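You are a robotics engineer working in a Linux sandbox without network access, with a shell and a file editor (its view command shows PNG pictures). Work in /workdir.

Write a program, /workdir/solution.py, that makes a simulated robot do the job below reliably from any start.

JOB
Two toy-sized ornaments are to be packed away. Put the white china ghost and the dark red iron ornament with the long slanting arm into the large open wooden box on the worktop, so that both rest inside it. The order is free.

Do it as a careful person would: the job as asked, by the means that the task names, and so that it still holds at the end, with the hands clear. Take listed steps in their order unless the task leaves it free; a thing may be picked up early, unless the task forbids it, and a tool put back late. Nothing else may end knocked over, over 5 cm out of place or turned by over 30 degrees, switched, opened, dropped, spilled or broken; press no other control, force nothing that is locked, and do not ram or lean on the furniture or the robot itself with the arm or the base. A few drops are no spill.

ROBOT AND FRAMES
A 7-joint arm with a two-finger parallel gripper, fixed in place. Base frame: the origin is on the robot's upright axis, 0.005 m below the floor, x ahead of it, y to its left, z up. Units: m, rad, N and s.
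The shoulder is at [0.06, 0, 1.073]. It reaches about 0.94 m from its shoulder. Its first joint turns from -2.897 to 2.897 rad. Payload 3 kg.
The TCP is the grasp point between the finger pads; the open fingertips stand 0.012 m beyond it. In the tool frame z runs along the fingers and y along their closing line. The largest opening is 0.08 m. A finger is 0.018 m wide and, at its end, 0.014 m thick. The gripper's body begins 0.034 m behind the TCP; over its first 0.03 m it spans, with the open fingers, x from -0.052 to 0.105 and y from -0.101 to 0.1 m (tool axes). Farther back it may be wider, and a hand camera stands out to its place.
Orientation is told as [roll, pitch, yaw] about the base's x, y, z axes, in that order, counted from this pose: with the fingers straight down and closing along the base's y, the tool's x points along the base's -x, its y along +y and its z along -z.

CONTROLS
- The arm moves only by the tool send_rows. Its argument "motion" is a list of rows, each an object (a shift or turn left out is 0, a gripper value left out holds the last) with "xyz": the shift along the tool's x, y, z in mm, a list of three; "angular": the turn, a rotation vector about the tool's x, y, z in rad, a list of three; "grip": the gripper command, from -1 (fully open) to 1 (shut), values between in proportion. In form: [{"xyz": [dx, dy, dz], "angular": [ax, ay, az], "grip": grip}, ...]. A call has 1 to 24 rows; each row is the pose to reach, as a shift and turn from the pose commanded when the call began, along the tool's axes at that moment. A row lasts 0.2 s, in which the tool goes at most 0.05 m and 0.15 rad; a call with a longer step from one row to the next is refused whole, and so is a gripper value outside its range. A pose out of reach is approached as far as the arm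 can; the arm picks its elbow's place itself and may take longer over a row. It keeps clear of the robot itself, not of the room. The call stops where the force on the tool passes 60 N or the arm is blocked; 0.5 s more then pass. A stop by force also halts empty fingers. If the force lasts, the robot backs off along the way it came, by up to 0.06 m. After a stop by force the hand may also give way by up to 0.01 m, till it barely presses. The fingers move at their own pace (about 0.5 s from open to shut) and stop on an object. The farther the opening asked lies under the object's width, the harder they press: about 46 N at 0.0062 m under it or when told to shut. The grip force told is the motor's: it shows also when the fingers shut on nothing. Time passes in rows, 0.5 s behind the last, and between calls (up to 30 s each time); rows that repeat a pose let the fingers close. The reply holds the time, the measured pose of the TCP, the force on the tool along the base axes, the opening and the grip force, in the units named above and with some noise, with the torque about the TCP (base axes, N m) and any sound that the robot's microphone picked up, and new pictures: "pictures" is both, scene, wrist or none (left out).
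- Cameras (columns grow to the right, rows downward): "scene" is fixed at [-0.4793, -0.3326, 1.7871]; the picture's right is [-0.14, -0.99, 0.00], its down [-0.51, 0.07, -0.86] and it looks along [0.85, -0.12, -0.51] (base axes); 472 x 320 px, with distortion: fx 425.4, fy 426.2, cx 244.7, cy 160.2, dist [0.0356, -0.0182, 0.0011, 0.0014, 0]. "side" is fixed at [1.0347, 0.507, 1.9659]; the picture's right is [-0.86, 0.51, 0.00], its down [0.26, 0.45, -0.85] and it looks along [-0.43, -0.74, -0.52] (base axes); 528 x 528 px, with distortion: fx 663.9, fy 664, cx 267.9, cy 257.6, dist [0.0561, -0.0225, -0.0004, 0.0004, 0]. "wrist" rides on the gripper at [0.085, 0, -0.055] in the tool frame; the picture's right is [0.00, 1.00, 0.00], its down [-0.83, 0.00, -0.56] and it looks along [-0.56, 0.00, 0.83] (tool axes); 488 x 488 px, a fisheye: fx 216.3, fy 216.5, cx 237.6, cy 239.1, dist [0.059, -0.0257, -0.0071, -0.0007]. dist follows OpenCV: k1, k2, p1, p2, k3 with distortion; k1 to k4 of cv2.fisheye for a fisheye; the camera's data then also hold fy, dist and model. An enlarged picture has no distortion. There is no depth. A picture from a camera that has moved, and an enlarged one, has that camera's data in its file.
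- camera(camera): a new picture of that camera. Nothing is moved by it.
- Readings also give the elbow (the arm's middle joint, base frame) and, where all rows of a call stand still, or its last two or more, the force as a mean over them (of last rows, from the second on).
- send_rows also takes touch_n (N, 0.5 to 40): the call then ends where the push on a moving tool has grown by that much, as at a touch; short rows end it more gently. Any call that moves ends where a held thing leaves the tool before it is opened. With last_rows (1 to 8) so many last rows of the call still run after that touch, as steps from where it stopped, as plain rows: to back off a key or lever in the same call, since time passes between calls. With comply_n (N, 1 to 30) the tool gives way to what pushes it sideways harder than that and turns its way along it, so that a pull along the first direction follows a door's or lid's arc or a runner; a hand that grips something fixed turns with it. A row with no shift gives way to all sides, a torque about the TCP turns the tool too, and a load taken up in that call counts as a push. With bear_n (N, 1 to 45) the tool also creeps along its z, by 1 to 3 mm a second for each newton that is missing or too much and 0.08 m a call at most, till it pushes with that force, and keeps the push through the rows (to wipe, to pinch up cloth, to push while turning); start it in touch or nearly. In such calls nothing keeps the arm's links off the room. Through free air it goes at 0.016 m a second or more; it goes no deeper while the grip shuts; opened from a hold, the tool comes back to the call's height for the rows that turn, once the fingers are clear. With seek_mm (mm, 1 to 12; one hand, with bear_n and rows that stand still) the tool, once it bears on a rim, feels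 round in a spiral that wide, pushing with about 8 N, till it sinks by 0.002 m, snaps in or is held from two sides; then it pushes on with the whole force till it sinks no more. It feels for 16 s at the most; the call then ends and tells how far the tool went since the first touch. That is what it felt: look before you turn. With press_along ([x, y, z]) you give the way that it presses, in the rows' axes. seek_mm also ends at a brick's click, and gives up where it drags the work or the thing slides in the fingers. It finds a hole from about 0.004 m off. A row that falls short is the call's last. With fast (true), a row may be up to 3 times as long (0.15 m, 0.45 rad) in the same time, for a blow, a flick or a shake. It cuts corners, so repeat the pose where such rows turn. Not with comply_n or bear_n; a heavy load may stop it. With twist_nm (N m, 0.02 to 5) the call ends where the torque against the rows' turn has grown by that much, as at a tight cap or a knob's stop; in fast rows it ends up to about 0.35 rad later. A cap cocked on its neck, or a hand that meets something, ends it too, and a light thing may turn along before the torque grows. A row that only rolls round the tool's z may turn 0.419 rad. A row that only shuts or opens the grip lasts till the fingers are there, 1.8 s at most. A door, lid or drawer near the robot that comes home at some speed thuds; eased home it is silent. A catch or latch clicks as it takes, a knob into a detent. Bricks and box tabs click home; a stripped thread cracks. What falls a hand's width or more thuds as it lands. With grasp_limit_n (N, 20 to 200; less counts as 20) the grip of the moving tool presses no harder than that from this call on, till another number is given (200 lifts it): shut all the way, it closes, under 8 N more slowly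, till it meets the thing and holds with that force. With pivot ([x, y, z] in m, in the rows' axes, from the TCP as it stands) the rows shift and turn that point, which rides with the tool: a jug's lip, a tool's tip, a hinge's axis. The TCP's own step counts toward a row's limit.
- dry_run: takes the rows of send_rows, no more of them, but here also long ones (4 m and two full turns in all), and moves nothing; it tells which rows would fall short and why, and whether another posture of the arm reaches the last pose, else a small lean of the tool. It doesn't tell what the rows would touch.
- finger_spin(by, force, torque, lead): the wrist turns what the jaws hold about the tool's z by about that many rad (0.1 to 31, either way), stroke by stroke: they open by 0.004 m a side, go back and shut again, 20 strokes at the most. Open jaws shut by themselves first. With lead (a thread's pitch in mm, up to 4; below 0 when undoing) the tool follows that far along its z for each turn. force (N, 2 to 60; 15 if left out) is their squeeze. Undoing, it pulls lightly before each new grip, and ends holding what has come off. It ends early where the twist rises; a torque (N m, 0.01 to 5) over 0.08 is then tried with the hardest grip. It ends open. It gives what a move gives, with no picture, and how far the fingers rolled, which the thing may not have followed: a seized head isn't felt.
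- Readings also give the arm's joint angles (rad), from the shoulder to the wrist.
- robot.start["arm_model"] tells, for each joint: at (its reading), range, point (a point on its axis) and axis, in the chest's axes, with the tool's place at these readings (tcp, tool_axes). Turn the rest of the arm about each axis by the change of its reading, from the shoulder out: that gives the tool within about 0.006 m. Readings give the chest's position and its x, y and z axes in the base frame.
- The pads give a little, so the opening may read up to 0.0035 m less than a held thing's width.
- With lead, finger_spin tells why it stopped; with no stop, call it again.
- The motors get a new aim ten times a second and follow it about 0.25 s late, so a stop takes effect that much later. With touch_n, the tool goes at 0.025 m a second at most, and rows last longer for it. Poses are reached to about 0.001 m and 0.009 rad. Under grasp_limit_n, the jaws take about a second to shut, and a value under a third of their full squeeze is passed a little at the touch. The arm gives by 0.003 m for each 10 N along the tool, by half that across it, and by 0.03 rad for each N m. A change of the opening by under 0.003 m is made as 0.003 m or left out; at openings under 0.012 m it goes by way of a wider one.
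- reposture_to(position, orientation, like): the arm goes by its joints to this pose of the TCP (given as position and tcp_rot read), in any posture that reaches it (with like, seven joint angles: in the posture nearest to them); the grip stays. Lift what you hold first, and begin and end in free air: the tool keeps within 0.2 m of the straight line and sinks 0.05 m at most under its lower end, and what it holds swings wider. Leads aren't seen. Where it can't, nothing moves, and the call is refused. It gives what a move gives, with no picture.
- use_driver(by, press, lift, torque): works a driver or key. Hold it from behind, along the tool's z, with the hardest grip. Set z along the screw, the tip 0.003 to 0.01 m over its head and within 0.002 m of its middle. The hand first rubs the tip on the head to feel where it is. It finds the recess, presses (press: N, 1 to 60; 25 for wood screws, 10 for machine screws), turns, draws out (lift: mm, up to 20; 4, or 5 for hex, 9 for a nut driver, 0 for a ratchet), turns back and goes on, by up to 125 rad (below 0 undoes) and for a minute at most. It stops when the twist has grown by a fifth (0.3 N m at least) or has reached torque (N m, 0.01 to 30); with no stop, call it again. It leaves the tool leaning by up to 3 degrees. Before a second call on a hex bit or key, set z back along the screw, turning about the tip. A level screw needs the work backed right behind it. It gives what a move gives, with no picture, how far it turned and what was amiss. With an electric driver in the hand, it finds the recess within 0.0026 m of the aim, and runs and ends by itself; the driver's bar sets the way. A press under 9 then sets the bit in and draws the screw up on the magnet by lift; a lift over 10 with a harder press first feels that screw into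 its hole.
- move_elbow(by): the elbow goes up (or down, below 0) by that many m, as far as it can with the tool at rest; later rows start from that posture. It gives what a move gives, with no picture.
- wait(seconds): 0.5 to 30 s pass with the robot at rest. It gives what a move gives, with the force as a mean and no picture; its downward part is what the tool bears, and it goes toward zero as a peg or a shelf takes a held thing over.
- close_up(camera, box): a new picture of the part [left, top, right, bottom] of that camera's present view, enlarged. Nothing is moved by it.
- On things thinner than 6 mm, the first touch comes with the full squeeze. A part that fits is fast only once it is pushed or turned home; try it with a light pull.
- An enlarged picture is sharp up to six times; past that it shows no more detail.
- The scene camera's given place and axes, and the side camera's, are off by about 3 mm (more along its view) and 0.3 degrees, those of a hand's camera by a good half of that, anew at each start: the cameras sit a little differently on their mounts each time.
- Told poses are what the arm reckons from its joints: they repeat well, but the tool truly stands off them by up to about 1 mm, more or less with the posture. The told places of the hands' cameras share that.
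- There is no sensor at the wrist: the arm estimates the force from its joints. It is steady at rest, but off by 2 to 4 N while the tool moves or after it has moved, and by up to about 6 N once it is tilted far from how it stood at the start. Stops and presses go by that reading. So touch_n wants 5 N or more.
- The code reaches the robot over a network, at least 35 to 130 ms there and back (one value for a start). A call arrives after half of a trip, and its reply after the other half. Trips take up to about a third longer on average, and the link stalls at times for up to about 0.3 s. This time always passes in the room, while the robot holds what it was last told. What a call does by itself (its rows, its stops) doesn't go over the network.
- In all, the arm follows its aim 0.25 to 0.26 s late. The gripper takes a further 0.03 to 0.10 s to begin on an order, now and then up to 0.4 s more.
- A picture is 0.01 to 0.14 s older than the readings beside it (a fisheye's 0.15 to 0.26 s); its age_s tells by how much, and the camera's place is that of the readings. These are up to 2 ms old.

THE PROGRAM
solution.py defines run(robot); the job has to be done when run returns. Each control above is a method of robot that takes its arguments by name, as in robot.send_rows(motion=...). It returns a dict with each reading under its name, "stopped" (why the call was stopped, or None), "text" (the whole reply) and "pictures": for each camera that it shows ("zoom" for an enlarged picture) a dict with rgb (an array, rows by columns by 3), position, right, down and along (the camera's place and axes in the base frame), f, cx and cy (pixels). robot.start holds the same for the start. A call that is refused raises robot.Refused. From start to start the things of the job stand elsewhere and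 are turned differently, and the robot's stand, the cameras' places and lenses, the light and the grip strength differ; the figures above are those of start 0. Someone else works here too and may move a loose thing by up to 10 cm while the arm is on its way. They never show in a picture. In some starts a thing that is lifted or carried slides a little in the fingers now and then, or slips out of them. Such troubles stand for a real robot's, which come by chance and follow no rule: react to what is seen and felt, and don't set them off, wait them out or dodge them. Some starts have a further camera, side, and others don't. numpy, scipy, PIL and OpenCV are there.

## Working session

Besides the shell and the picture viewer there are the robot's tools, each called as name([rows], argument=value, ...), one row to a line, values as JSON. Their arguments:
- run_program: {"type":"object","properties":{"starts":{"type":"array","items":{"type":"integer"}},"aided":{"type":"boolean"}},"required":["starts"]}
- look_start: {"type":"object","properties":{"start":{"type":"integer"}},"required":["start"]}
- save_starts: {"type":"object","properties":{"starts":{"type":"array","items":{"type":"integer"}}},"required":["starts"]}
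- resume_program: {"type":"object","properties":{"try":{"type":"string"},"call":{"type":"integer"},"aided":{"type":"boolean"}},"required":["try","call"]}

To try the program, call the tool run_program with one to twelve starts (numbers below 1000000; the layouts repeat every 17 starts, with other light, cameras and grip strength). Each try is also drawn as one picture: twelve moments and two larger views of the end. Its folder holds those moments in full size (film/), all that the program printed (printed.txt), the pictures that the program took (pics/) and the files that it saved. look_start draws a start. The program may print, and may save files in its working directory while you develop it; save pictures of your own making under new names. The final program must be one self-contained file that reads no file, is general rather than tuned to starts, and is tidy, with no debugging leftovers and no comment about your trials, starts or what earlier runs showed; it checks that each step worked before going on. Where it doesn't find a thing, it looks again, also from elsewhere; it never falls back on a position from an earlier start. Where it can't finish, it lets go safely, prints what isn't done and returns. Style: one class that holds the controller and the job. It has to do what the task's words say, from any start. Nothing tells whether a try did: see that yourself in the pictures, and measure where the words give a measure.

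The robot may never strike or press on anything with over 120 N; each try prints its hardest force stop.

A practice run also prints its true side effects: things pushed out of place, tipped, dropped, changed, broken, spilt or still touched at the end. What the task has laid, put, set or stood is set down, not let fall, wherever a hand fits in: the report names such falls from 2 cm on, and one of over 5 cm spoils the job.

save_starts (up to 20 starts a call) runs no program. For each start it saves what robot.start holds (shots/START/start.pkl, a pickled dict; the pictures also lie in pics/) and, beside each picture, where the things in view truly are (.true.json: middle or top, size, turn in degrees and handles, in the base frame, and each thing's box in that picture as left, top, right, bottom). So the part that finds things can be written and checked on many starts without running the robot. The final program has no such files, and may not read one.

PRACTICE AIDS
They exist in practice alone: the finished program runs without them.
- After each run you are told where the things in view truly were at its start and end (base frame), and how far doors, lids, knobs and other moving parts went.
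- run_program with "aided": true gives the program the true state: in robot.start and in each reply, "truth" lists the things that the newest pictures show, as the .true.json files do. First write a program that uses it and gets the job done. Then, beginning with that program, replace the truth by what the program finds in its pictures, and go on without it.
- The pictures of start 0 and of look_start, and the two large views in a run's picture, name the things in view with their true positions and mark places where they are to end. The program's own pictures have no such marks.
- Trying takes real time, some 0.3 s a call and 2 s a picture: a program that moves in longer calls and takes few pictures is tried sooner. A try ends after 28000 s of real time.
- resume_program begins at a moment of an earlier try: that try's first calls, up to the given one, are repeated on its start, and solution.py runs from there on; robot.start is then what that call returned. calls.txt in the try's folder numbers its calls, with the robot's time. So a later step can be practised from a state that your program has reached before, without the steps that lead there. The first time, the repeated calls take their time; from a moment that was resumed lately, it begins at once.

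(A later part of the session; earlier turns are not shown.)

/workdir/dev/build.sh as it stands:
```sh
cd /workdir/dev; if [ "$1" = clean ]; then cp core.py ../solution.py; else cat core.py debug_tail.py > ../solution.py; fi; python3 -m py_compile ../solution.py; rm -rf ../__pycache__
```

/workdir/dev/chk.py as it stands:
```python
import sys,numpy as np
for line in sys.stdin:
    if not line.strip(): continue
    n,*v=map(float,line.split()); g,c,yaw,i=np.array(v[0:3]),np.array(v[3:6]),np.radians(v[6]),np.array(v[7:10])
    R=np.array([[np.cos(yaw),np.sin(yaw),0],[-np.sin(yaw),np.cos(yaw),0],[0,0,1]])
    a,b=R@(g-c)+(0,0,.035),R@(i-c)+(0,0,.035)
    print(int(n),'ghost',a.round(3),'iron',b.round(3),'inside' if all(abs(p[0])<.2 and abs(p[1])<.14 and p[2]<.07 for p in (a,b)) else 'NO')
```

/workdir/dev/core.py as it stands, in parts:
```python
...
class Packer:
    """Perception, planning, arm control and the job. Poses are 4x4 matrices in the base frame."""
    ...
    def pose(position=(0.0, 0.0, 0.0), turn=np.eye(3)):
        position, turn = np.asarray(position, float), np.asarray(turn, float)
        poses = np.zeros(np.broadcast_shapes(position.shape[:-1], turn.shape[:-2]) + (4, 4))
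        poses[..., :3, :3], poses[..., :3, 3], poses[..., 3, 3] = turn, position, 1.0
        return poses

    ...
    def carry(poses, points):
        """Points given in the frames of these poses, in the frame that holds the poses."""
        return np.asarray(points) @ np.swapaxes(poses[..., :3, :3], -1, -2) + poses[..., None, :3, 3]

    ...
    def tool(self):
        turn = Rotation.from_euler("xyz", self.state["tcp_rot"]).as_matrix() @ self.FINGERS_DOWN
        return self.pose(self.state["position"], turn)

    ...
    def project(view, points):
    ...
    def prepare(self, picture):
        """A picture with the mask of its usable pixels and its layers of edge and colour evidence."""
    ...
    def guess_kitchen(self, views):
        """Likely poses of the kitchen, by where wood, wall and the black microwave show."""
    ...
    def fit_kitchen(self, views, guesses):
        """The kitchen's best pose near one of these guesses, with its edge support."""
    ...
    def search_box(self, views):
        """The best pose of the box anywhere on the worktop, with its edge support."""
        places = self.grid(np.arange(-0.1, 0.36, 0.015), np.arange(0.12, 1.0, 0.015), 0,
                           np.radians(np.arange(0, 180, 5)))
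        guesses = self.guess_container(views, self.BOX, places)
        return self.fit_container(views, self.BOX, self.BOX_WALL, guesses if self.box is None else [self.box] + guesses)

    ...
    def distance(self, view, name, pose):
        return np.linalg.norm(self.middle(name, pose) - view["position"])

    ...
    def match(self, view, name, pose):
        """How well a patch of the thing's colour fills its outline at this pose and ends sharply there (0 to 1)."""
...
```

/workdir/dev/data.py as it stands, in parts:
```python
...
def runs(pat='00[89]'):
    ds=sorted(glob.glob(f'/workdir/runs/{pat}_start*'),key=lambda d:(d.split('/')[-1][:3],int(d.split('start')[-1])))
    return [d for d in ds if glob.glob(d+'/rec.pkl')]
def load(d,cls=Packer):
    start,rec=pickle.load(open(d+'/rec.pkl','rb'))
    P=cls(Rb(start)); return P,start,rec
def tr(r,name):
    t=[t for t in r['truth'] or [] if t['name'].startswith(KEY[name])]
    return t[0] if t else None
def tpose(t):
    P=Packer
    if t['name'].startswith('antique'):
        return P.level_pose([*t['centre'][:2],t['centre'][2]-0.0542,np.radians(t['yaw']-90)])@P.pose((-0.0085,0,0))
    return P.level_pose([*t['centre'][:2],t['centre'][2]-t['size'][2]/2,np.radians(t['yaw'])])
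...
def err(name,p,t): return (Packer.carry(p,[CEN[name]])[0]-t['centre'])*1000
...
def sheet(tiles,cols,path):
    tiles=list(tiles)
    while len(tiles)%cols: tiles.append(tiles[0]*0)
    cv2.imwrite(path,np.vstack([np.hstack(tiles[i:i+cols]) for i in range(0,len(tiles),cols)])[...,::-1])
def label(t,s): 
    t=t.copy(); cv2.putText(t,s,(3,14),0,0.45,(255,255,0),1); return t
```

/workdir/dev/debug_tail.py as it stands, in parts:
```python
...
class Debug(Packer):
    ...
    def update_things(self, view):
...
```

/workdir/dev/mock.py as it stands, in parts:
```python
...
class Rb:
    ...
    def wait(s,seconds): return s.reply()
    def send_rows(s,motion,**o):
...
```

run_program(starts=[114,115,116,117,118,5101,5102,5105,73311,420017,888888,999001])

```text
start 114: the program ran to its end; ended at 183 s after 120 calls; force stops 0; side effects: none; picture: runs/015_start114/film.png
truly, at the start (base frame, m): china ghost ornament middle [0.678, 0.156, 1.272], turned 22.0 degrees; fruit crate middle [0.21, 0.607, 0.946], turned 49.0 degrees; antique stirrer ornament middle [0.478, 0.377, 0.956], turned -36.0 degrees; iron spider ornament middle [0.54, 0.537, 1.492], turned 46.0 degrees
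truly, at the end (base frame, m): china ghost ornament middle [0.3, 0.657, 0.975], turned 17.0 degrees; fruit crate middle [0.21, 0.607, 0.946], turned 49.0 degrees; antique stirrer ornament middle [0.154, 0.53, 0.965], turned 24.0 degrees; driftwood ornament middle [0.306, 0.834, 1.608], turned 46.0 degrees; iron spider ornament middle [0.54, 0.537, 1.492], turned 46.0 degrees
truly, parts that move: cutlery chest top drawer slides from 0 (shut) to 360 (open) mm: 0 at the start, 0 to 0 on the way, 0 at the end; microwave door turns from 0 (shut) to 100 (open) degrees: 0 at the start, 0 to 0 on the way, 0 at the end; cutlery chest second drawer slides from 0 (shut) to 360 (open) mm: 0 at the start, 0 to 0 on the way, 0 at the end; baking cupboard right drawer slides from 0 (shut) to 360 (open) mm: 29.9 at the start, 29.9 to 29.9 on the way, 29.9 at the end; microwave turntable turns from 0 (shut) to 360 (open) degrees: 0 at the start, 0 to 0 on the way, -0 at the end; microwave timer dial turns from 0 (shut) to 240 (open) degrees: 0 at the start, 0 to 0 on the way, 0 at the end
Setback: the ghost slipped out of the fingers.
Setback: the ghost slipped out of the fingers.
Both ornaments rest in the box.

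start 115: the program ran to its end; ended at 132 s after 85 calls; force stops 0; side effects: none; picture: runs/015_start115/film.png
truly, at the start (base frame, m): china ghost ornament middle [0.731, 0.075, 1.274], turned 110.0 degrees; fruit crate middle [0.32, 0.558, 0.948], turned -119.0 degrees; antique stirrer ornament middle [0.522, 0.113, 0.958], turned -57.0 degrees; little wooden tray middle [0.741, 0.05, 1.218], turned -46.0 degrees
truly, at the end (base frame, m): china ghost ornament middle [0.271, 0.519, 0.977], turned -130.0 degrees; fruit crate middle [0.32, 0.558, 0.948], turned -119.0 degrees; antique stirrer ornament middle [0.369, 0.633, 0.967], turned 17.0 degrees; driftwood ornament middle [0.395, 0.696, 1.61], turned 44.0 degrees
truly, parts that move: microwave door turns from 0 (shut) to 100 (open) degrees: 0 at the start, 0 to 0 on the way, 0 at the end; cutlery chest top drawer slides from 0 (shut) to 360 (open) mm: 0 at the start, 0 to 0 on the way, 0 at the end; cutlery chest second drawer slides from 0 (shut) to 360 (open) mm: 0 at the start, 0 to 0 on the way, 0 at the end; pan cupboard drawer slides from 0 (shut) to 360 (open) mm: 33.2 at the start, 33.2 to 33.2 on the way, 33.2 at the end; baking cupboard right drawer slides from 0 (shut) to 360 (open) mm: 0 at the start, 0 to 0 on the way, 0 at the end; microwave turntable turns from 0 (shut) to 360 (open) degrees: 0 at the start, 0 to 0 on the way, 0 at the end
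Setback: the iron is not where the hand expected it.
Both ornaments rest in the box.

start 116: the program ran to its end; ended at 197 s after 136 calls; force stops 0; side effects: none; picture: runs/015_start116/film.png
truly, at the start (base frame, m): china ghost ornament middle [0.653, 0.317, 1.28], turned -59.0 degrees; fruit crate middle [0.348, 0.734, 0.954], turned 152.0 degrees; antique stirrer ornament middle [0.424, 0.313, 0.963], turned -28.0 degrees
truly, at the end (base frame, m): china ghost ornament middle [0.249, 0.827, 0.983], turned 16.0 degrees; fruit crate middle [0.36, 0.777, 0.954], turned 156.0 degrees; antique stirrer ornament middle [0.411, 0.756, 0.941], turned -130.0 degrees; iron spider ornament middle [0.536, 0.601, 1.499], turned 47.0 degrees
truly, parts that move: microwave door turns from 0 (shut) to 100 (open) degrees: 0 at the start, 0 to 0 on the way, 0 at the end; cutlery chest top drawer slides from 0 (shut) to 360 (open) mm: 0 at the start, 0 to 0 on the way, 0 at the end; microwave turntable turns from 0 (shut) to 360 (open) degrees: 0 at the start, 0 to 0 on the way, -0 at the end; cutlery chest second drawer slides from 0 (shut) to 360 (open) mm: 0 at the start, 0 to 0 on the way, 0 at the end; baking cupboard right drawer slides from 0 (shut) to 360 (open) mm: 0 at the start, 0 to 0 on the way, 0 at the end
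Setback: the iron slipped out of the fingers.
Both ornaments rest in the box.

start 117: the program ran to its end; ended at 156 s after 102 calls; force stops 0; side effects: none; picture: runs/015_start117/film.png
truly, at the start (base frame, m): china ghost ornament middle [0.648, 0.245, 1.277], turned 159.0 degrees; fruit crate middle [0.186, 0.701, 0.951], turned -145.0 degrees; antique stirrer ornament middle [0.459, 0.322, 0.961], turned 109.0 degrees; little wooden tray middle [0.654, 0.215, 1.221], turned -42.0 degrees
truly, at the end (base frame, m): china ghost ornament middle [0.281, 0.786, 0.98], turned -155.0 degrees; fruit crate middle [0.186, 0.701, 0.951], turned -145.0 degrees; antique stirrer ornament middle [0.129, 0.635, 0.97], turned 169.0 degrees; driftwood ornament middle [0.263, 0.836, 1.613], turned 48.0 degrees
truly, parts that move: microwave door turns from 0 (shut) to 100 (open) degrees: 0 at the start, 0 to 0 on the way, 0 at the end; cutlery chest top drawer slides from 0 (shut) to 360 (open) mm: 0 at the start, 0 to 0 on the way, 0 at the end; cutlery chest second drawer slides from 0 (shut) to 360 (open) mm: 44.1 at the start, 44.1 to 44.1 on the way, 44.1 at the end; baking cupboard right drawer slides from 0 (shut) to 360 (open) mm: 0 at the start, 0 to 0 on the way, 0 at the end; microwave turntable turns from 0 (shut) to 360 (open) degrees: 0 at the start, 0 to 0 on the way, 0 at the end
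Setback: the iron is not where the hand expected it.
Both ornaments rest in the box.

start 118: the program ran to its end; ended at 129 s after 85 calls; force stops 0; side effects: none; picture: runs/015_start118/film.png
truly, at the start (base frame, m): china ghost ornament middle [0.573, -0.311, 1.281], turned -144.0 degrees; fruit crate middle [0.751, 0.338, 0.955], turned 175.0 degrees; antique stirrer ornament middle [0.576, 0.096, 0.964], turned 68.0 degrees
truly, at the end (base frame, m): china ghost ornament middle [0.872, 0.324, 0.984], turned -132.0 degrees; fruit crate middle [0.751, 0.338, 0.955], turned 175.0 degrees; antique stirrer ornament middle [0.661, 0.316, 0.973], turned 128.0 degrees; driftwood ornament middle [0.831, 0.387, 1.617], turned -3.0 degrees; iron spider ornament middle [0.761, 0.015, 1.5], turned -3.0 degrees
truly, parts that move: cutlery chest top drawer slides from 0 (shut) to 360 (open) mm: 0 at the start, 0 to 0 on the way, 0 at the end; microwave door turns from 0 (shut) to 100 (open) degrees: 0 at the start, 0 to 0 on the way, 0 at the end; baking cupboard right drawer slides from 0 (shut) to 360 (open) mm: 0 at the start, 0 to 0 on the way, 0 at the end; cutlery chest second drawer slides from 0 (shut) to 360 (open) mm: 0 at the start, 0 to 0 on the way, 0 at the end; microwave timer dial turns from 0 (shut) to 240 (open) degrees: 0 at the start, 0 to 0 on the way, 0 at the end
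Both ornaments rest in the box.

start 5101: the program ran to its end; ended at 117 s after 78 calls; force stops 0; side effects: none; picture: runs/015_start5101/film.png
truly, at the start (base frame, m): china ghost ornament middle [0.54, -0.421, 1.281], turned -66.0 degrees; fruit crate middle [0.545, 0.155, 0.955], turned -69.0 degrees; antique stirrer ornament middle [0.58, -0.195, 0.964], turned -86.0 degrees; iron spider ornament middle [0.696, -0.066, 1.5], turned 4.0 degrees; little wooden tray middle [0.569, -0.405, 1.225], turned -86.0 degrees; birch cone ornament middle [0.75, -0.263, 1.635], turned 4.0 degrees
truly, at the end (base frame, m): china ghost ornament middle [0.579, 0.229, 0.984], turned 24.0 degrees; fruit crate middle [0.545, 0.155, 0.955], turned -69.0 degrees; antique stirrer ornament middle [0.583, 0.043, 0.973], turned -86.0 degrees; iron spider ornament middle [0.696, -0.066, 1.5], turned 4.0 degrees
truly, parts that move: microwave door turns from 0 (shut) to 100 (open) degrees: 0 at the start, 0 to 0 on the way, 0 at the end; microwave turntable turns from 0 (shut) to 360 (open) degrees: 0 at the start, 0 to 0 on the way, 0 at the end; microwave timer dial turns from 0 (shut) to 240 (open) degrees: 0 at the start, 0 to 0 on the way, 0 at the end
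Both ornaments rest in the box.

start 5102: the program ran to its end; ended at 119 s after 81 calls; force stops 0; side effects: none; picture: runs/015_start5102/film.png
truly, at the start (base frame, m): china ghost ornament middle [0.692, 0.179, 1.28], turned -58.0 degrees; fruit crate middle [0.353, 0.636, 0.954], turned 111.0 degrees; antique stirrer ornament middle [0.608, 0.403, 0.963], turned -55.0 degrees
truly, at the end (base frame, m): china ghost ornament middle [0.329, 0.719, 0.983], turned 0.0 degrees; fruit crate middle [0.353, 0.636, 0.954], turned 111.0 degrees; antique stirrer ornament middle [0.381, 0.543, 0.972], turned -39.0 degrees; iron spider ornament middle [0.541, 0.508, 1.499], turned 44.0 degrees; cutlery chest top drawer middle [0.419, 0.346, 0.764], slid to 0.0 (shut 0.0, open 0.36)
truly, parts that move: microwave door turns from 0 (shut) to 100 (open) degrees: 0 at the start, 0 to 0 on the way, 0 at the end; cutlery chest top drawer slides from 0 (shut) to 360 (open) mm: 0 at the start, 0 to 0 on the way, 0 at the end; baking cupboard right drawer slides from 0 (shut) to 360 (open) mm: 0 at the start, 0 to 0 on the way, 0 at the end; microwave turntable turns from 0 (shut) to 360 (open) degrees: 0 at the start, 0 to 0 on the way, 0 at the end
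Both ornaments rest in the box.

start 5105: the program ran to its end; ended at 112 s after 76 calls; force stops 0; side effects: none; picture: runs/015_start5105/film.png
truly, at the start (base frame, m): china ghost ornament middle [0.648, 0.491, 1.284], turned 177.0 degrees; fruit crate middle [0.1, 0.481, 0.958], turned -61.0 degrees; antique stirrer ornament middle [0.45, 0.535, 0.968], turned -2.0 degrees
truly, at the end (base frame, m): china ghost ornament middle [0.006, 0.532, 0.987], turned -62.0 degrees; fruit crate middle [0.1, 0.481, 0.958], turned -61.0 degrees; antique stirrer ornament middle [0.155, 0.375, 0.977], turned -77.0 degrees; iron spider ornament middle [0.325, 0.654, 1.504], turned 87.0 degrees
truly, parts that move: microwave door turns from 0 (shut) to 100 (open) degrees: 0 at the start, 0 to 0 on the way, 0 at the end; cutlery chest top drawer slides from 0 (shut) to 360 (open) mm: 0 at the start, 0 to 0 on the way, 0 at the end; cutlery chest second drawer slides from 0 (shut) to 360 (open) mm: 41.2 at the start, 41.2 to 41.2 on the way, 41.2 at the end
Both ornaments rest in the box.

start 73311: the program ran to its end; ended at 146 s after 95 calls; force stops 0; side effects: none; picture: runs/015_start73311/film.png
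truly, at the start (base frame, m): china ghost ornament middle [0.664, 0.251, 1.284], turned -97.0 degrees; fruit crate middle [0.361, 0.675, 0.958], turned 11.0 degrees; antique stirrer ornament middle [0.325, 0.232, 0.968], turned -129.0 degrees; little wooden tray middle [0.651, 0.218, 1.228], turned -46.0 degrees; microwave door middle [0.641, 0.091, 1.069], turned to 0.0 degrees (shut 0.0, open 100.0)
truly, at the end (base frame, m): china ghost ornament middle [0.419, 0.708, 0.987], turned -33.0 degrees; fruit crate middle [0.361, 0.675, 0.958], turned 11.0 degrees; antique stirrer ornament middle [0.274, 0.659, 0.977], turned 157.0 degrees; iron spider ornament middle [0.531, 0.56, 1.504], turned 44.0 degrees; little wooden tray middle [0.651, 0.218, 1.228], turned -46.0 degrees; cutlery chest top drawer middle [0.407, 0.399, 0.769], slid to 0.0 (shut 0.0, open 0.36)
truly, parts that move: microwave door turns from 0 (shut) to 100 (open) degrees: 0 at the start, 0 to 0 on the way, 0 at the end; cutlery chest top drawer slides from 0 (shut) to 360 (open) mm: 0 at the start, 0 to 0 on the way, 0 at the end; cutlery chest second drawer slides from 0 (shut) to 360 (open) mm: 0 at the start, 0 to 0 on the way, 0 at the end; baking cupboard right drawer slides from 0 (shut) to 360 (open) mm: 0 at the start, 0 to 0 on the way, 0 at the end; microwave turntable turns from 0 (shut) to 360 (open) degrees: 0 at the start, 0 to 0 on the way, 0 at the end
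Setback: the iron slipped out of the fingers.
Both ornaments rest in the box.

start 420017: the program ran to its end; ended at 161 s after 106 calls; force stops 0; side effects: none; picture: runs/015_start420017/film.png
truly, at the start (base frame, m): china ghost ornament middle [0.648, 0.245, 1.277], turned 159.0 degrees; fruit crate middle [0.186, 0.701, 0.951], turned -145.0 degrees; antique stirrer ornament middle [0.459, 0.322, 0.961], turned 109.0 degrees; iron spider ornament middle [0.508, 0.547, 1.497], turned 48.0 degrees
truly, at the end (base frame, m): china ghost ornament middle [0.222, 0.76, 0.98], turned -129.0 degrees; fruit crate middle [0.186, 0.701, 0.951], turned -145.0 degrees; antique stirrer ornament middle [0.12, 0.649, 0.97], turned 72.0 degrees; driftwood ornament middle [0.263, 0.836, 1.613], turned 48.0 degrees
truly, parts that move: cutlery chest top drawer slides from 0 (shut) to 360 (open) mm: 0 at the start, 0 to 0 on the way, 0 at the end; microwave door turns from 0 (shut) to 100 (open) degrees: 0 at the start, 0 to 0 on the way, 0 at the end; cutlery chest second drawer slides from 0 (shut) to 360 (open) mm: 44.1 at the start, 44.1 to 44.1 on the way, 44.1 at the end; baking cupboard right drawer slides from 0 (shut) to 360 (open) mm: 0 at the start, 0 to 0 on the way, 0 at the end; microwave turntable turns from 0 (shut) to 360 (open) degrees: 0 at the start, 0 to 0 on the way, 0 at the end
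Setback: the iron slipped out of the fingers.
Both ornaments rest in the box.

start 888888: the program ran to its end; ended at 129 s after 87 calls; force stops 0; side effects: none; picture: runs/015_start888888/film.png
truly, at the start (base frame, m): china ghost ornament middle [0.655, 0.16, 1.286], turned -61.0 degrees; fruit crate middle [0.323, 0.646, 0.96], turned 168.0 degrees; antique stirrer ornament middle [0.521, 0.36, 0.969], turned 146.0 degrees
truly, at the end (base frame, m): china ghost ornament middle [0.389, 0.659, 0.989], turned -31.0 degrees; fruit crate middle [0.323, 0.646, 0.96], turned 168.0 degrees; antique stirrer ornament middle [0.241, 0.668, 0.978], turned -154.0 degrees; driftwood ornament middle [0.355, 0.809, 1.622], turned 40.0 degrees; iron spider ornament middle [0.556, 0.488, 1.505], turned 40.0 degrees
truly, parts that move: microwave door turns from 0 (shut) to 100 (open) degrees: 0 at the start, 0 to 0 on the way, 0 at the end; cutlery chest top drawer slides from 0 (shut) to 360 (open) mm: 0 at the start, 0 to 0 on the way, 0 at the end; cutlery chest second drawer slides from 0 (shut) to 360 (open) mm: 0 at the start, 0 to 0 on the way, 0 at the end; baking cupboard right drawer slides from 0 (shut) to 360 (open) mm: 0 at the start, 0 to 0 on the way, 0 at the end; microwave turntable turns from 0 (shut) to 360 (open) degrees: 0 at the start, 0 to 0 on the way, 0 at the end
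Both ornaments rest in the box.

start 999001: the program ran to its end; ended at 116 s after 71 calls; force stops 0; side effects: none; picture: runs/015_start999001/film.png
truly, at the start (base frame, m): china ghost ornament middle [0.731, 0.075, 1.274], turned 110.0 degrees; fruit crate middle [0.32, 0.558, 0.948], turned -119.0 degrees; antique stirrer ornament middle [0.522, 0.113, 0.958], turned -57.0 degrees; little wooden tray middle [0.741, 0.05, 1.218], turned -46.0 degrees; iron spider ornament middle [0.619, 0.392, 1.493], turned 44.0 degrees
truly, at the end (base frame, m): china ghost ornament middle [0.334, 0.646, 0.977], turned 155.0 degrees; fruit crate middle [0.32, 0.558, 0.948], turned -119.0 degrees; antique stirrer ornament middle [0.271, 0.474, 0.967], turned -87.0 degrees; driftwood ornament middle [0.395, 0.696, 1.61], turned 44.0 degrees
truly, parts that move: microwave door turns from 0 (shut) to 100 (open) degrees: 0 at the start, 0 to 0 on the way, 0 at the end; cutlery chest top drawer slides from 0 (shut) to 360 (open) mm: 0 at the start, 0 to 0 on the way, 0 at the end; microwave turntable turns from 0 (shut) to 360 (open) degrees: 0 at the start, 0 to 0 on the way, 0 at the end; cutlery chest second drawer slides from 0 (shut) to 360 (open) mm: 0 at the start, 0 to 0 on the way, 0 at the end; pan cupboard drawer slides from 0 (shut) to 360 (open) mm: 33.2 at the start, 33.2 to 33.2 on the way, 33.2 at the end; baking cupboard right drawer slides from 0 (shut) to 360 (open) mm: 0 at the start, 0 to 0 on the way, 0 at the end
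Both ornaments rest in the box.
```

```bash
cd /workdir && python3 dev/chk.py <<'E' | awk '{print $1,$NF}' | tr '\n' ' '
114 .3 .657 .975 .21 .607 .946 49 .154 .53 .965
115 .271 .519 .977 .32 .558 .948 -119 .369 .633 .967
116 .249 .827 .983 .36 .777 .954 156 .411 .756 .941
117 .281 .786 .98 .186 .701 .951 -145 .129 .635 .97
118 .872 .324 .984 .751 .338 .955 175 .661 .316 .973
5101 .579 .229 .984 .545 .155 .955 -69 .583 .043 .973
5102 .329 .719 .983 .353 .636 .954 111 .381 .543 .972
5105 .006 .532 .987 .1 .481 .958 -61 .155 .375 .977
73311 .419 .708 .987 .361 .675 .958 11 .274 .659 .977
420017 .222 .76 .98 .186 .701 .951 -145 .12 .649 .97
888888 .389 .659 .989 .323 .646 .96 168 .241 .668 .978
999001 .334 .646 .977 .32 .558 .948 -119 .271 .474 .967
E
echo; awk '{printf "%s:%s ",$1,substr($4,1,3)}' runs/015_start116/calls.txt | cut -c1-760; cd dev; python3 - <<'E'
from data import *
fs=sorted(glob.glob('/workdir/runs/015_start116/pics/*_wrist.png')); print([f[-13:-10] for f in fs])
sheet([label(cv2.resize(cv2.imread(f)[...,::-1],(330,330),interpolation=cv2.INTER_AREA),f[-13:-10]) for f in fs[5:17]],4,'/workdir/viz/a.png')
E
```

```text
114 inside 115 inside 116 inside 117 inside 118 inside 5101 inside 5102 inside 5105 inside 73311 inside 420017 inside 888888 inside 999001 inside 
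1:rep 2:rep 3:rep 4:wai 5:cam 6:rep 7:rep 8:rep 9:wai 10:cam 11:sen 12:wai 13:cam 14:sen 15:wai 16:cam 17:sen 18:sen 19:sen 20:sen 21:sen 22:sen 23:rep 24:rep 25:rep 26:wai 27:cam 28:rep 29:rep 30:rep 31:wai 32:cam 33:rep 34:rep 35:rep 36:wai 37:cam 38:cam 39:cam 40:rep 41:rep 42:rep 43:rep 44:rep 45:rep 46:rep 47:rep 48:rep 49:wai 50:cam 51:rep 52:rep 53:rep 54:wai 55:cam 56:cam 57:cam 58:rep 59:rep 60:rep 61:wai 62:cam 63:rep 64:rep 65:rep 66:wai 67:cam 68:sen 69:wai 70:cam 71:cam 72:cam 73:sen 74:wai 75:cam 76:sen 77:sen 78:sen 79:rep 80:rep 81:rep 82:wai 83:cam 84:cam 85:cam 86:sen 87:sen 88:sen 89:sen 90:sen 91:wai 92:cam 93:sen 94:rep 95:rep 96:rep 97:rep 98:rep 99:rep 100:wai 101:cam 102:cam 103:cam 104:rep 105:rep 106:rep 107:wai 108:cam 109:
['000', '006', '012', '016', '020', '033', '039', '045', '061', '067', '075', '081', '085', '091', '100', '110', '121', '129', '132', '136', '147', '156', '161']
```

View /workdir/viz/a.png

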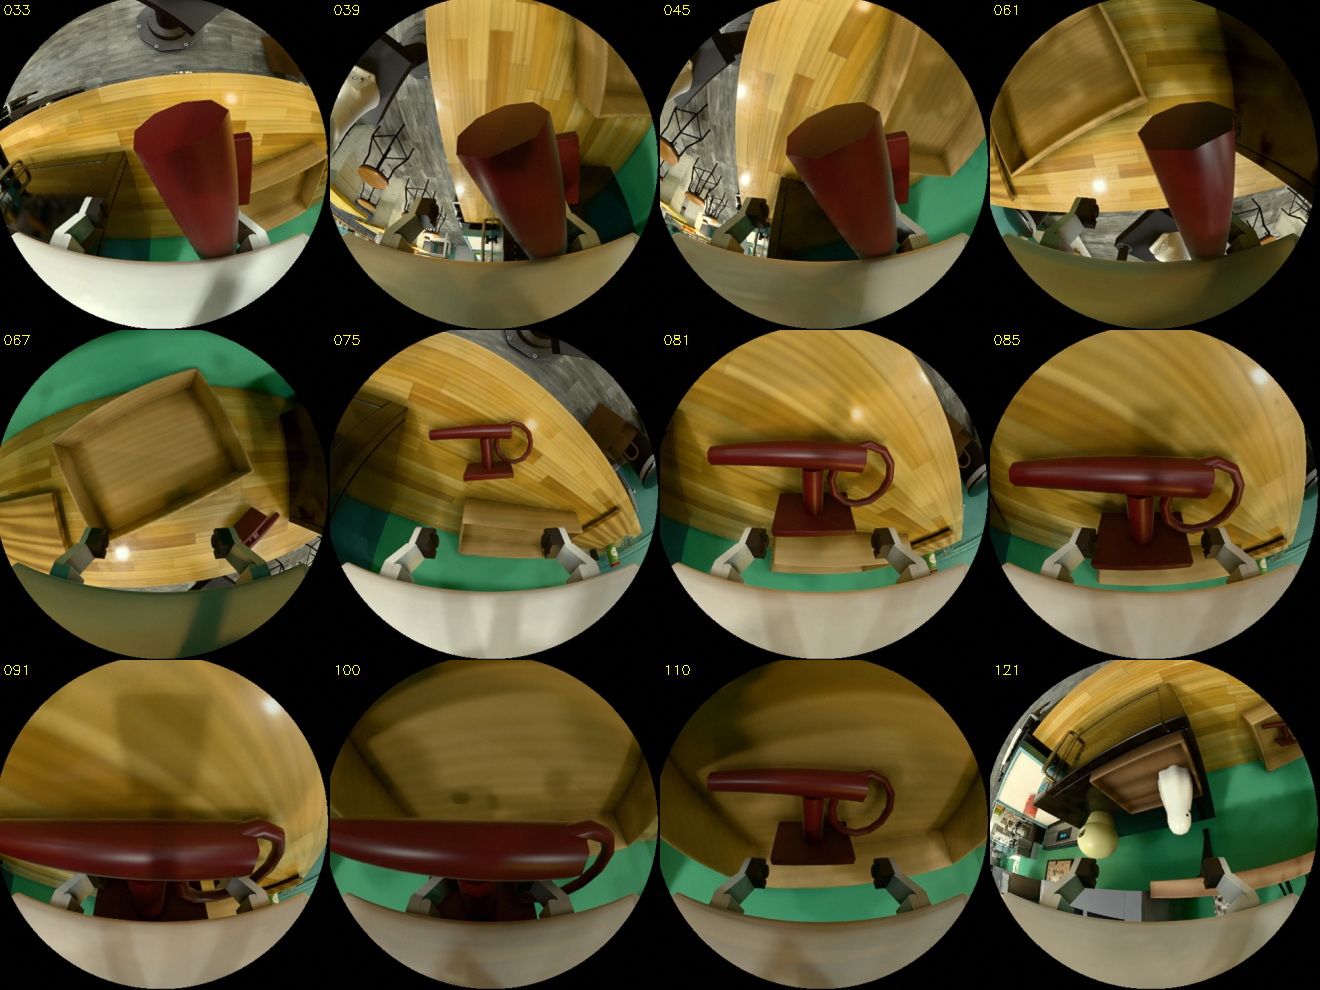

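```bash
cd /workdir/dev; ls ../runs/015_start116/film | tr '\n' ' '; sed -n '16,27p' ../runs/015_start116/calls.txt | tr '\n' ';'; python3 - <<'E'
from data import *
import json
d='/workdir/runs/015_start116/'
tiles=[]
w=json.load(open(d+'pics/045_wrist.json')); print({k:v for k,v in w.items() if k in('position','along')})
for f in ('046_scene','047_side'):
    j=json.load(open(d+f'pics/{f}.json')); im=cv2.imread(d+f'pics/{f}.png')[...,::-1]
    v={k:np.array(x) if isinstance(x,list) else x for k,x in j.items()}; v.setdefault('f',v.get('fx'))
    c=Packer.project(v,np.array(w['position'])-(0,0,0.06)); h=0.2*v['f']/np.linalg.norm(v['position']-w['position']); s=220/h
    tiles.append(label(cv2.warpAffine(im,np.array([[s,0,220-s*c[0]],[0,s,220-s*c[1]]]),(440,440),flags=cv2.INTER_CUBIC),f))
for f in ('020','033'): tiles.append(label(cv2.resize(cv2.imread(d+f'pics/{f}_wrist.png')[100:440,90:430,::-1],(440,440)),f))
fs=sorted(glob.glob(d+'film/*.png'))
for f in fs[2:4]:
    im=cv2.imread(f)[...,::-1]; H,W=im.shape[:2]; tiles.append(label(cv2.resize(im[:,(W-H)//2:(W+H)//2],(440,440)),f[-12:]))
sheet(tiles,3,'/workdir/viz/a.png')
E
```

```text
00_0s.png 01_18s.png 02_35s.png 03_49s.png 04_64s.png 05_77s.png 06_96s.png 07_110s.png 08_135s.png 09_146s.png 10_171s.png 11_197s.png 16 23.1 s camera;17 25.1 s send_rows;18 26.0 s send_rows;19 27.5 s send_rows;20 28.7 s send_rows;21 32.4 s send_rows;22 35.4 s send_rows;23 36.5 s reposture_to;24 37.5 s reposture_to;25 38.4 s reposture_to;26 39.5 s wait;27 39.5 s camera;{'position': [0.2253, 0.5113, 1.1789], 'along': [0.694, -0.2667, -0.6688]}
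```

View /workdir/viz/a.png

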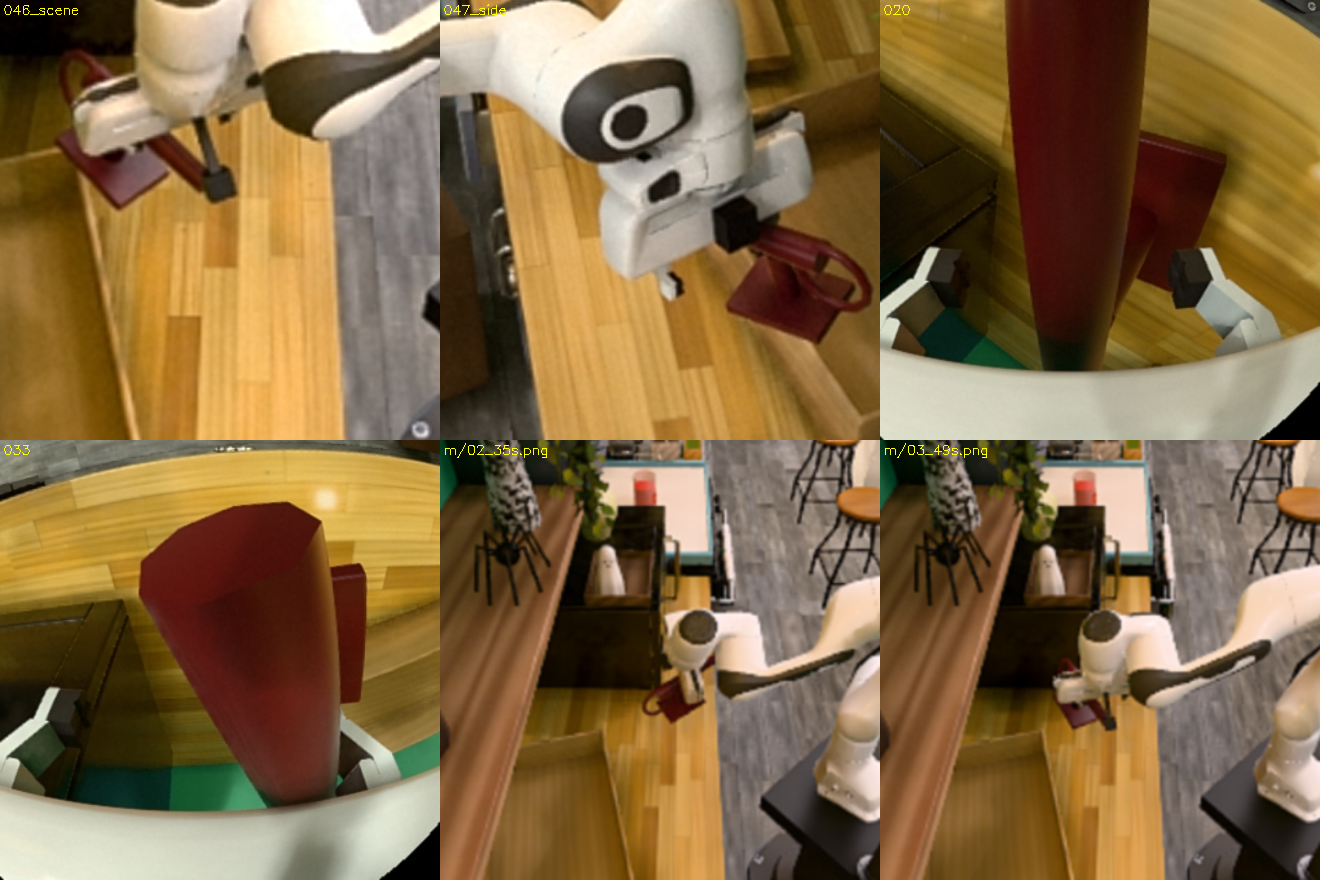

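```bash
cd /workdir && cat > solution.py <<'E'
import numpy as np
from scipy.spatial.transform import Rotation
def run(robot):
    s=robot.start; print(list(s), s['width'], s['grasp_force'], s['force'], s['stopped'])
    R=Rotation.from_euler('xyz',s['tcp_rot']).as_matrix()@np.diag([-1.,1,-1])
    def show(t):
        r=robot.wait(seconds=0.5); robot.camera(camera='wrist'); robot.camera(camera='side'); print(t,r['position'],r['width'],r['grasp_force'],r['force'])
    def mv(v,n=10,**k):
        print(robot.send_rows(motion=[{'xyz':(1000*np.array(v)*(i+1)/n).tolist()} for i in range(n)],**k)['stopped'])
    show('slip'); mv(R[2]*0.05); show('up'); mv(-R[2]*0.115,24,touch_n=15); show('down')
    robot.send_rows(motion=[{'grip':g} for g in (0.6,0.2,-0.2,-1)]); robot.send_rows(motion=[{'grip':-1}]); show('open'); mv([0,0,-0.09]); show('back')
E
```

```text
(no output)
```

resume_program(try="015_start116", call=19)

```text
start 116: the program ran to its end; ended at 46 s after 20 calls; force stops 0; side effects: none; picture: runs/016_start116/film.png
truly, at the start (base frame, m): china ghost ornament middle [0.653, 0.317, 1.28], turned -59.0 degrees; fruit crate middle [0.348, 0.734, 0.954], turned 152.0 degrees; antique stirrer ornament middle [0.424, 0.313, 0.963], turned -28.0 degrees
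truly, at the end (base frame, m): china ghost ornament middle [0.653, 0.317, 1.28], turned -59.0 degrees; fruit crate middle [0.348, 0.734, 0.954], turned 152.0 degrees; antique stirrer ornament middle [0.424, 0.314, 0.963], turned -33.0 degrees; cutlery chest top drawer middle [0.421, 0.434, 0.764], slid to 0.0 (shut 0.0, open 0.36); little wooden tray middle [0.675, 0.266, 1.224], turned -43.0 degrees; microwave door middle [0.672, 0.139, 1.065], turned to 0.0 degrees (shut 0.0, open 100.0); microwave turntable middle [0.795, 0.278, 0.943], turned to 0.0 degrees (shut 0.0, open 360.0)
truly, parts that move: microwave door turns from 0 (shut) to 100 (open) degrees: 0 at the start, 0 to 0 on the way, 0 at the end; cutlery chest top drawer slides from 0 (shut) to 360 (open) mm: 0 at the start, 0 to 0 on the way, 0 at the end; microwave turntable turns from 0 (shut) to 360 (open) degrees: 0 at the start, 0 to 0 on the way, 0 at the end; cutlery chest second drawer slides from 0 (shut) to 360 (open) mm: 0 at the start, 0 to 0 on the way, 0 at the end
['stopped', 'text', 'time', 'position', 'tcp_rot', 'force', 'wrist_torque', 'width', 'grasp_force', 'joint angles', 'elbow', "joints allow a turn about the tool's z of", 'chest position', 'chest axes', 'stopped in row 5', 'pictures', 'arm_model'] 0.0021 56.5 [-0.3, -0.6, -13.4] stopped in row 5: the held thing left the tool; the commanded pose is now the measured one
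slip [0.4218, 0.2976, 1.0257] 0.0021 55.9 [-0.7, -0.8, -14.2]
None
up [0.4217, 0.2978, 1.0757] 0.0021 55.7 [-1.0, -1.1, -13.5]
stopped in row 21: the force on the tool changed by as much as was asked; the commanded pose now lies on the row's line, as far along as the tool got
down [0.4214, 0.2978, 0.9871] 0.0021 56.4 [-1.2, -2.8, -11.1]
open [0.4222, 0.2979, 0.9863] 0.0799 0.1 [0.3, 0.6, -0.9]
None
back [0.383, 0.3212, 1.0647] 0.0799 0.0 [0.8, -0.9, -0.9]
```

```bash
cd /workdir/dev; bash build.sh clean; python3 - <<'E'
from data import *
d='/workdir/runs/016_start116/pics/'
fs=sorted(glob.glob(d+'*_wrist.png'))[-5:]
T=[label(cv2.resize(cv2.imread(f)[...,::-1],(300,300),interpolation=cv2.INTER_AREA),n) for f,n in zip(fs,'slip up down open back'.split())]
d='/workdir/runs/015_start116/pics/'
for f in ('000','046','068'): T.append(label(cv2.resize(cv2.imread(d+f+'_scene.png')[:,:,::-1],(300,300)),f))
sheet(T,4,'/workdir/viz/a.png')
E
grep -h -B3 "left the tool" ../runs/01*/log.txt | grep -E "^[0-9]" | grep "left the tool" | sed -E 's/.*F (\[[^]]*\]) w ([0-9.]+) .*/\2/' | tr '\n' ' '
```

```text
0.0 0.0 0.0 0.0418 0.0 0.0 0.0 0.0 0.0 0.0 0.0 0.0 0.0 0.0 0.0 0.0269 0.0 0.0 0.0 0.0026 0.0397 0.0 0.0 
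```

View /workdir/viz/a.png

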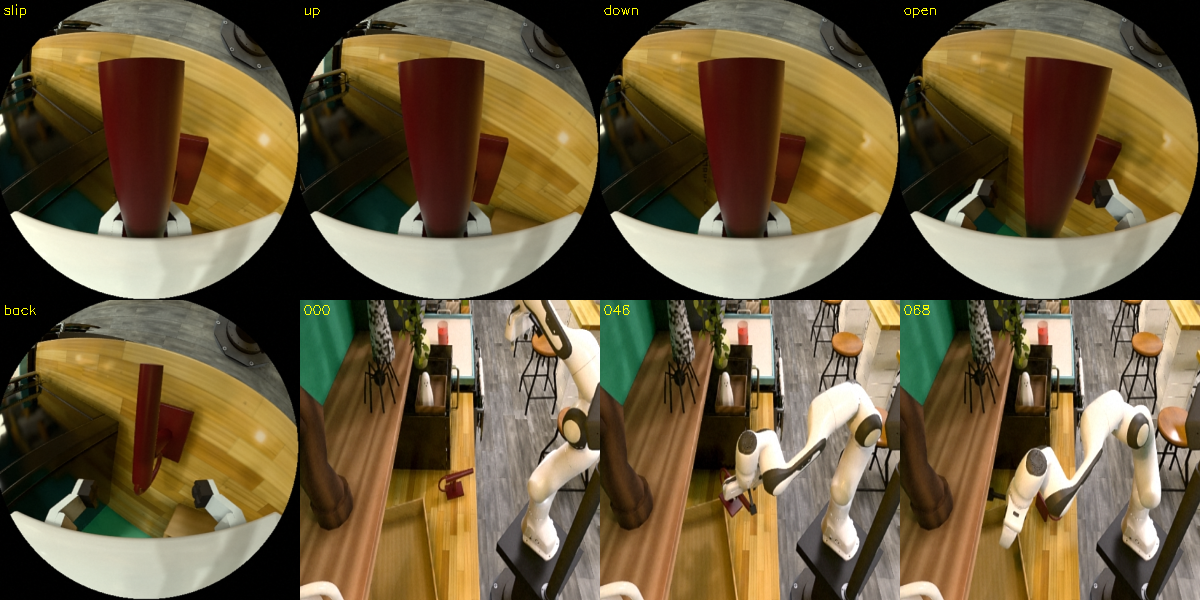

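```bash
cd /workdir/dev; export OMP_NUM_THREADS=1 OPENBLAS_NUM_THREADS=1; cat > t23.py <<'E'
from data import *
import json
def pic(d,f):
    j=json.load(open(d+f'/pics/{f}.json')); v={k:np.array(x) if isinstance(x,list) else x for k,x in j.items()}; v.setdefault('f',v.get('fx')); v['rgb']=cv2.imread(d+f'/pics/{f}.png')[...,::-1].copy(); return v
def hv(P,d,f,w=0.08):
    from scipy.spatial.transform import Rotation as Ro
    v=pic(d,f); s=P.robot.start['pictures']['wrist']; P.state=P.robot.start
    C=np.linalg.inv(P.tool())@P.pose(s['position'],np.array([s['right'],s['down'],s['along']]).T)
    T=P.pose(v['position'],np.array([v['right'],v['down'],v['along']]).T)@np.linalg.inv(C)
    P.state=dict(position=T[:3,3],tcp_rot=Ro.from_matrix(T[:3,:3]@P.FINGERS_DOWN).as_euler('xyz'),width=w); return P.prepare(v)
if __name__=='__main__':
    d='/workdir/runs/015_start116'; P,_,_=load('/workdir/runs/011_start31')
    views=[hv(P,d,'000_wrist')]+[P.prepare(pic(d,'000_'+c)) for c in ('scene','side')]
    P.kitchen=P.fit_kitchen(views,P.guess_kitchen(views))[0]; P.tray=P.kitchen@P.pose(P.TRAY_SEAT); P.box=P.search_box(views)[0]
    v=hv(P,d,'006_wrist'); P.kitchen=P.fit_kitchen(views+[v]*2,[P.kitchen])[0]; P.box[2,3]=P.kitchen[2,3]; print('worktop err',P.kitchen[2,3]-0.909)
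    t=dict(centre=[0.424,0.313,0.963],yaw=-28,name='antique'); T=tpose(t)
    for f in ('006','012','016','020'):
        v=hv(P,d,f+'_wrist'); P.update_things(v); print(f,err('iron',P.things['iron'],t).round(1),round(P.distance(v,'iron',T),2),round(P.match(v,'iron',P.things['iron']),2),'handle in tool',P.carry(np.linalg.inv(P.tool())@T,[(0.022,0,0.0874)])[0])
    for f in ('006','039','045','061','067','075'):
        v=hv(P,d,f+'_wrist'); b,q=P.search_box([v]); print(f,b[:2,3],round(q,2))
    for d in runs('01[0-4]'):
        P,start,rec=load(d); o=[]
        for r in rec:
            t=tr(r,'iron')
            if t and t.get('tilt')==0 and not r['held']:
                P.state=r['state']; a=P.carry(np.linalg.inv(P.tool())@tpose(t),[(-0.049,0,0.0825),(0.111,0,0.0935)]); h=a[0]+(a[1]-a[0])*(-a[0,0]/(a[1,0]-a[0,0]))
                if np.linalg.norm(h)<0.02: o.append(int(round(1000*h[2])))
        print(d[-5:],o,end='; ')
E
python3 t23.py
```

```text
worktop err -0.003875000000000184
006 [ 0.8 -0.8 -3.9] 0.4 0.96 handle in tool [ 0.048 -0.072  0.296]
012 [ 0.6 -2.3  1.1] 0.2 0.96 handle in tool [-0.001 -0.001  0.083]
016 [ 2.9 -0.6 -1.1] 0.17 0.96 handle in tool [-0.001  0.002  0.043]
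020 [ 3.5 -0.6 -0.7] 0.13 0.9 handle in tool [ 0.001  0.002 -0.005]
006 [0.346 0.726] 0.45
039 [0.519 0.487] 0.21
045 [0.349 0.74 ] 0.27
061 [0.346 0.734] 0.51
067 [0.361 0.778] 0.45
075 [0.36  0.772] 0.45
art17 [-3]; art18 [-3, -2]; art19 [-2, -2]; art20 []; art21 [-3]; art22 [0, 2, -2, -2]; art24 [-1]; art25 [-1]; art20 [0]; art23 [2, 0]; art26 [1, 0]; art27 [-2, -2]; art28 [-3]; art30 [1]; art31 [-3]; art26 [0, 1]; art28 [-2, -4]; art29 [-4, -2]; art32 [-4, -4, -4, -4, -4]; art33 [-4, -4]; art34 [-1, 0]; art35 [1]; art36 [-2]; rt112 [0, 0, 0]; 
```

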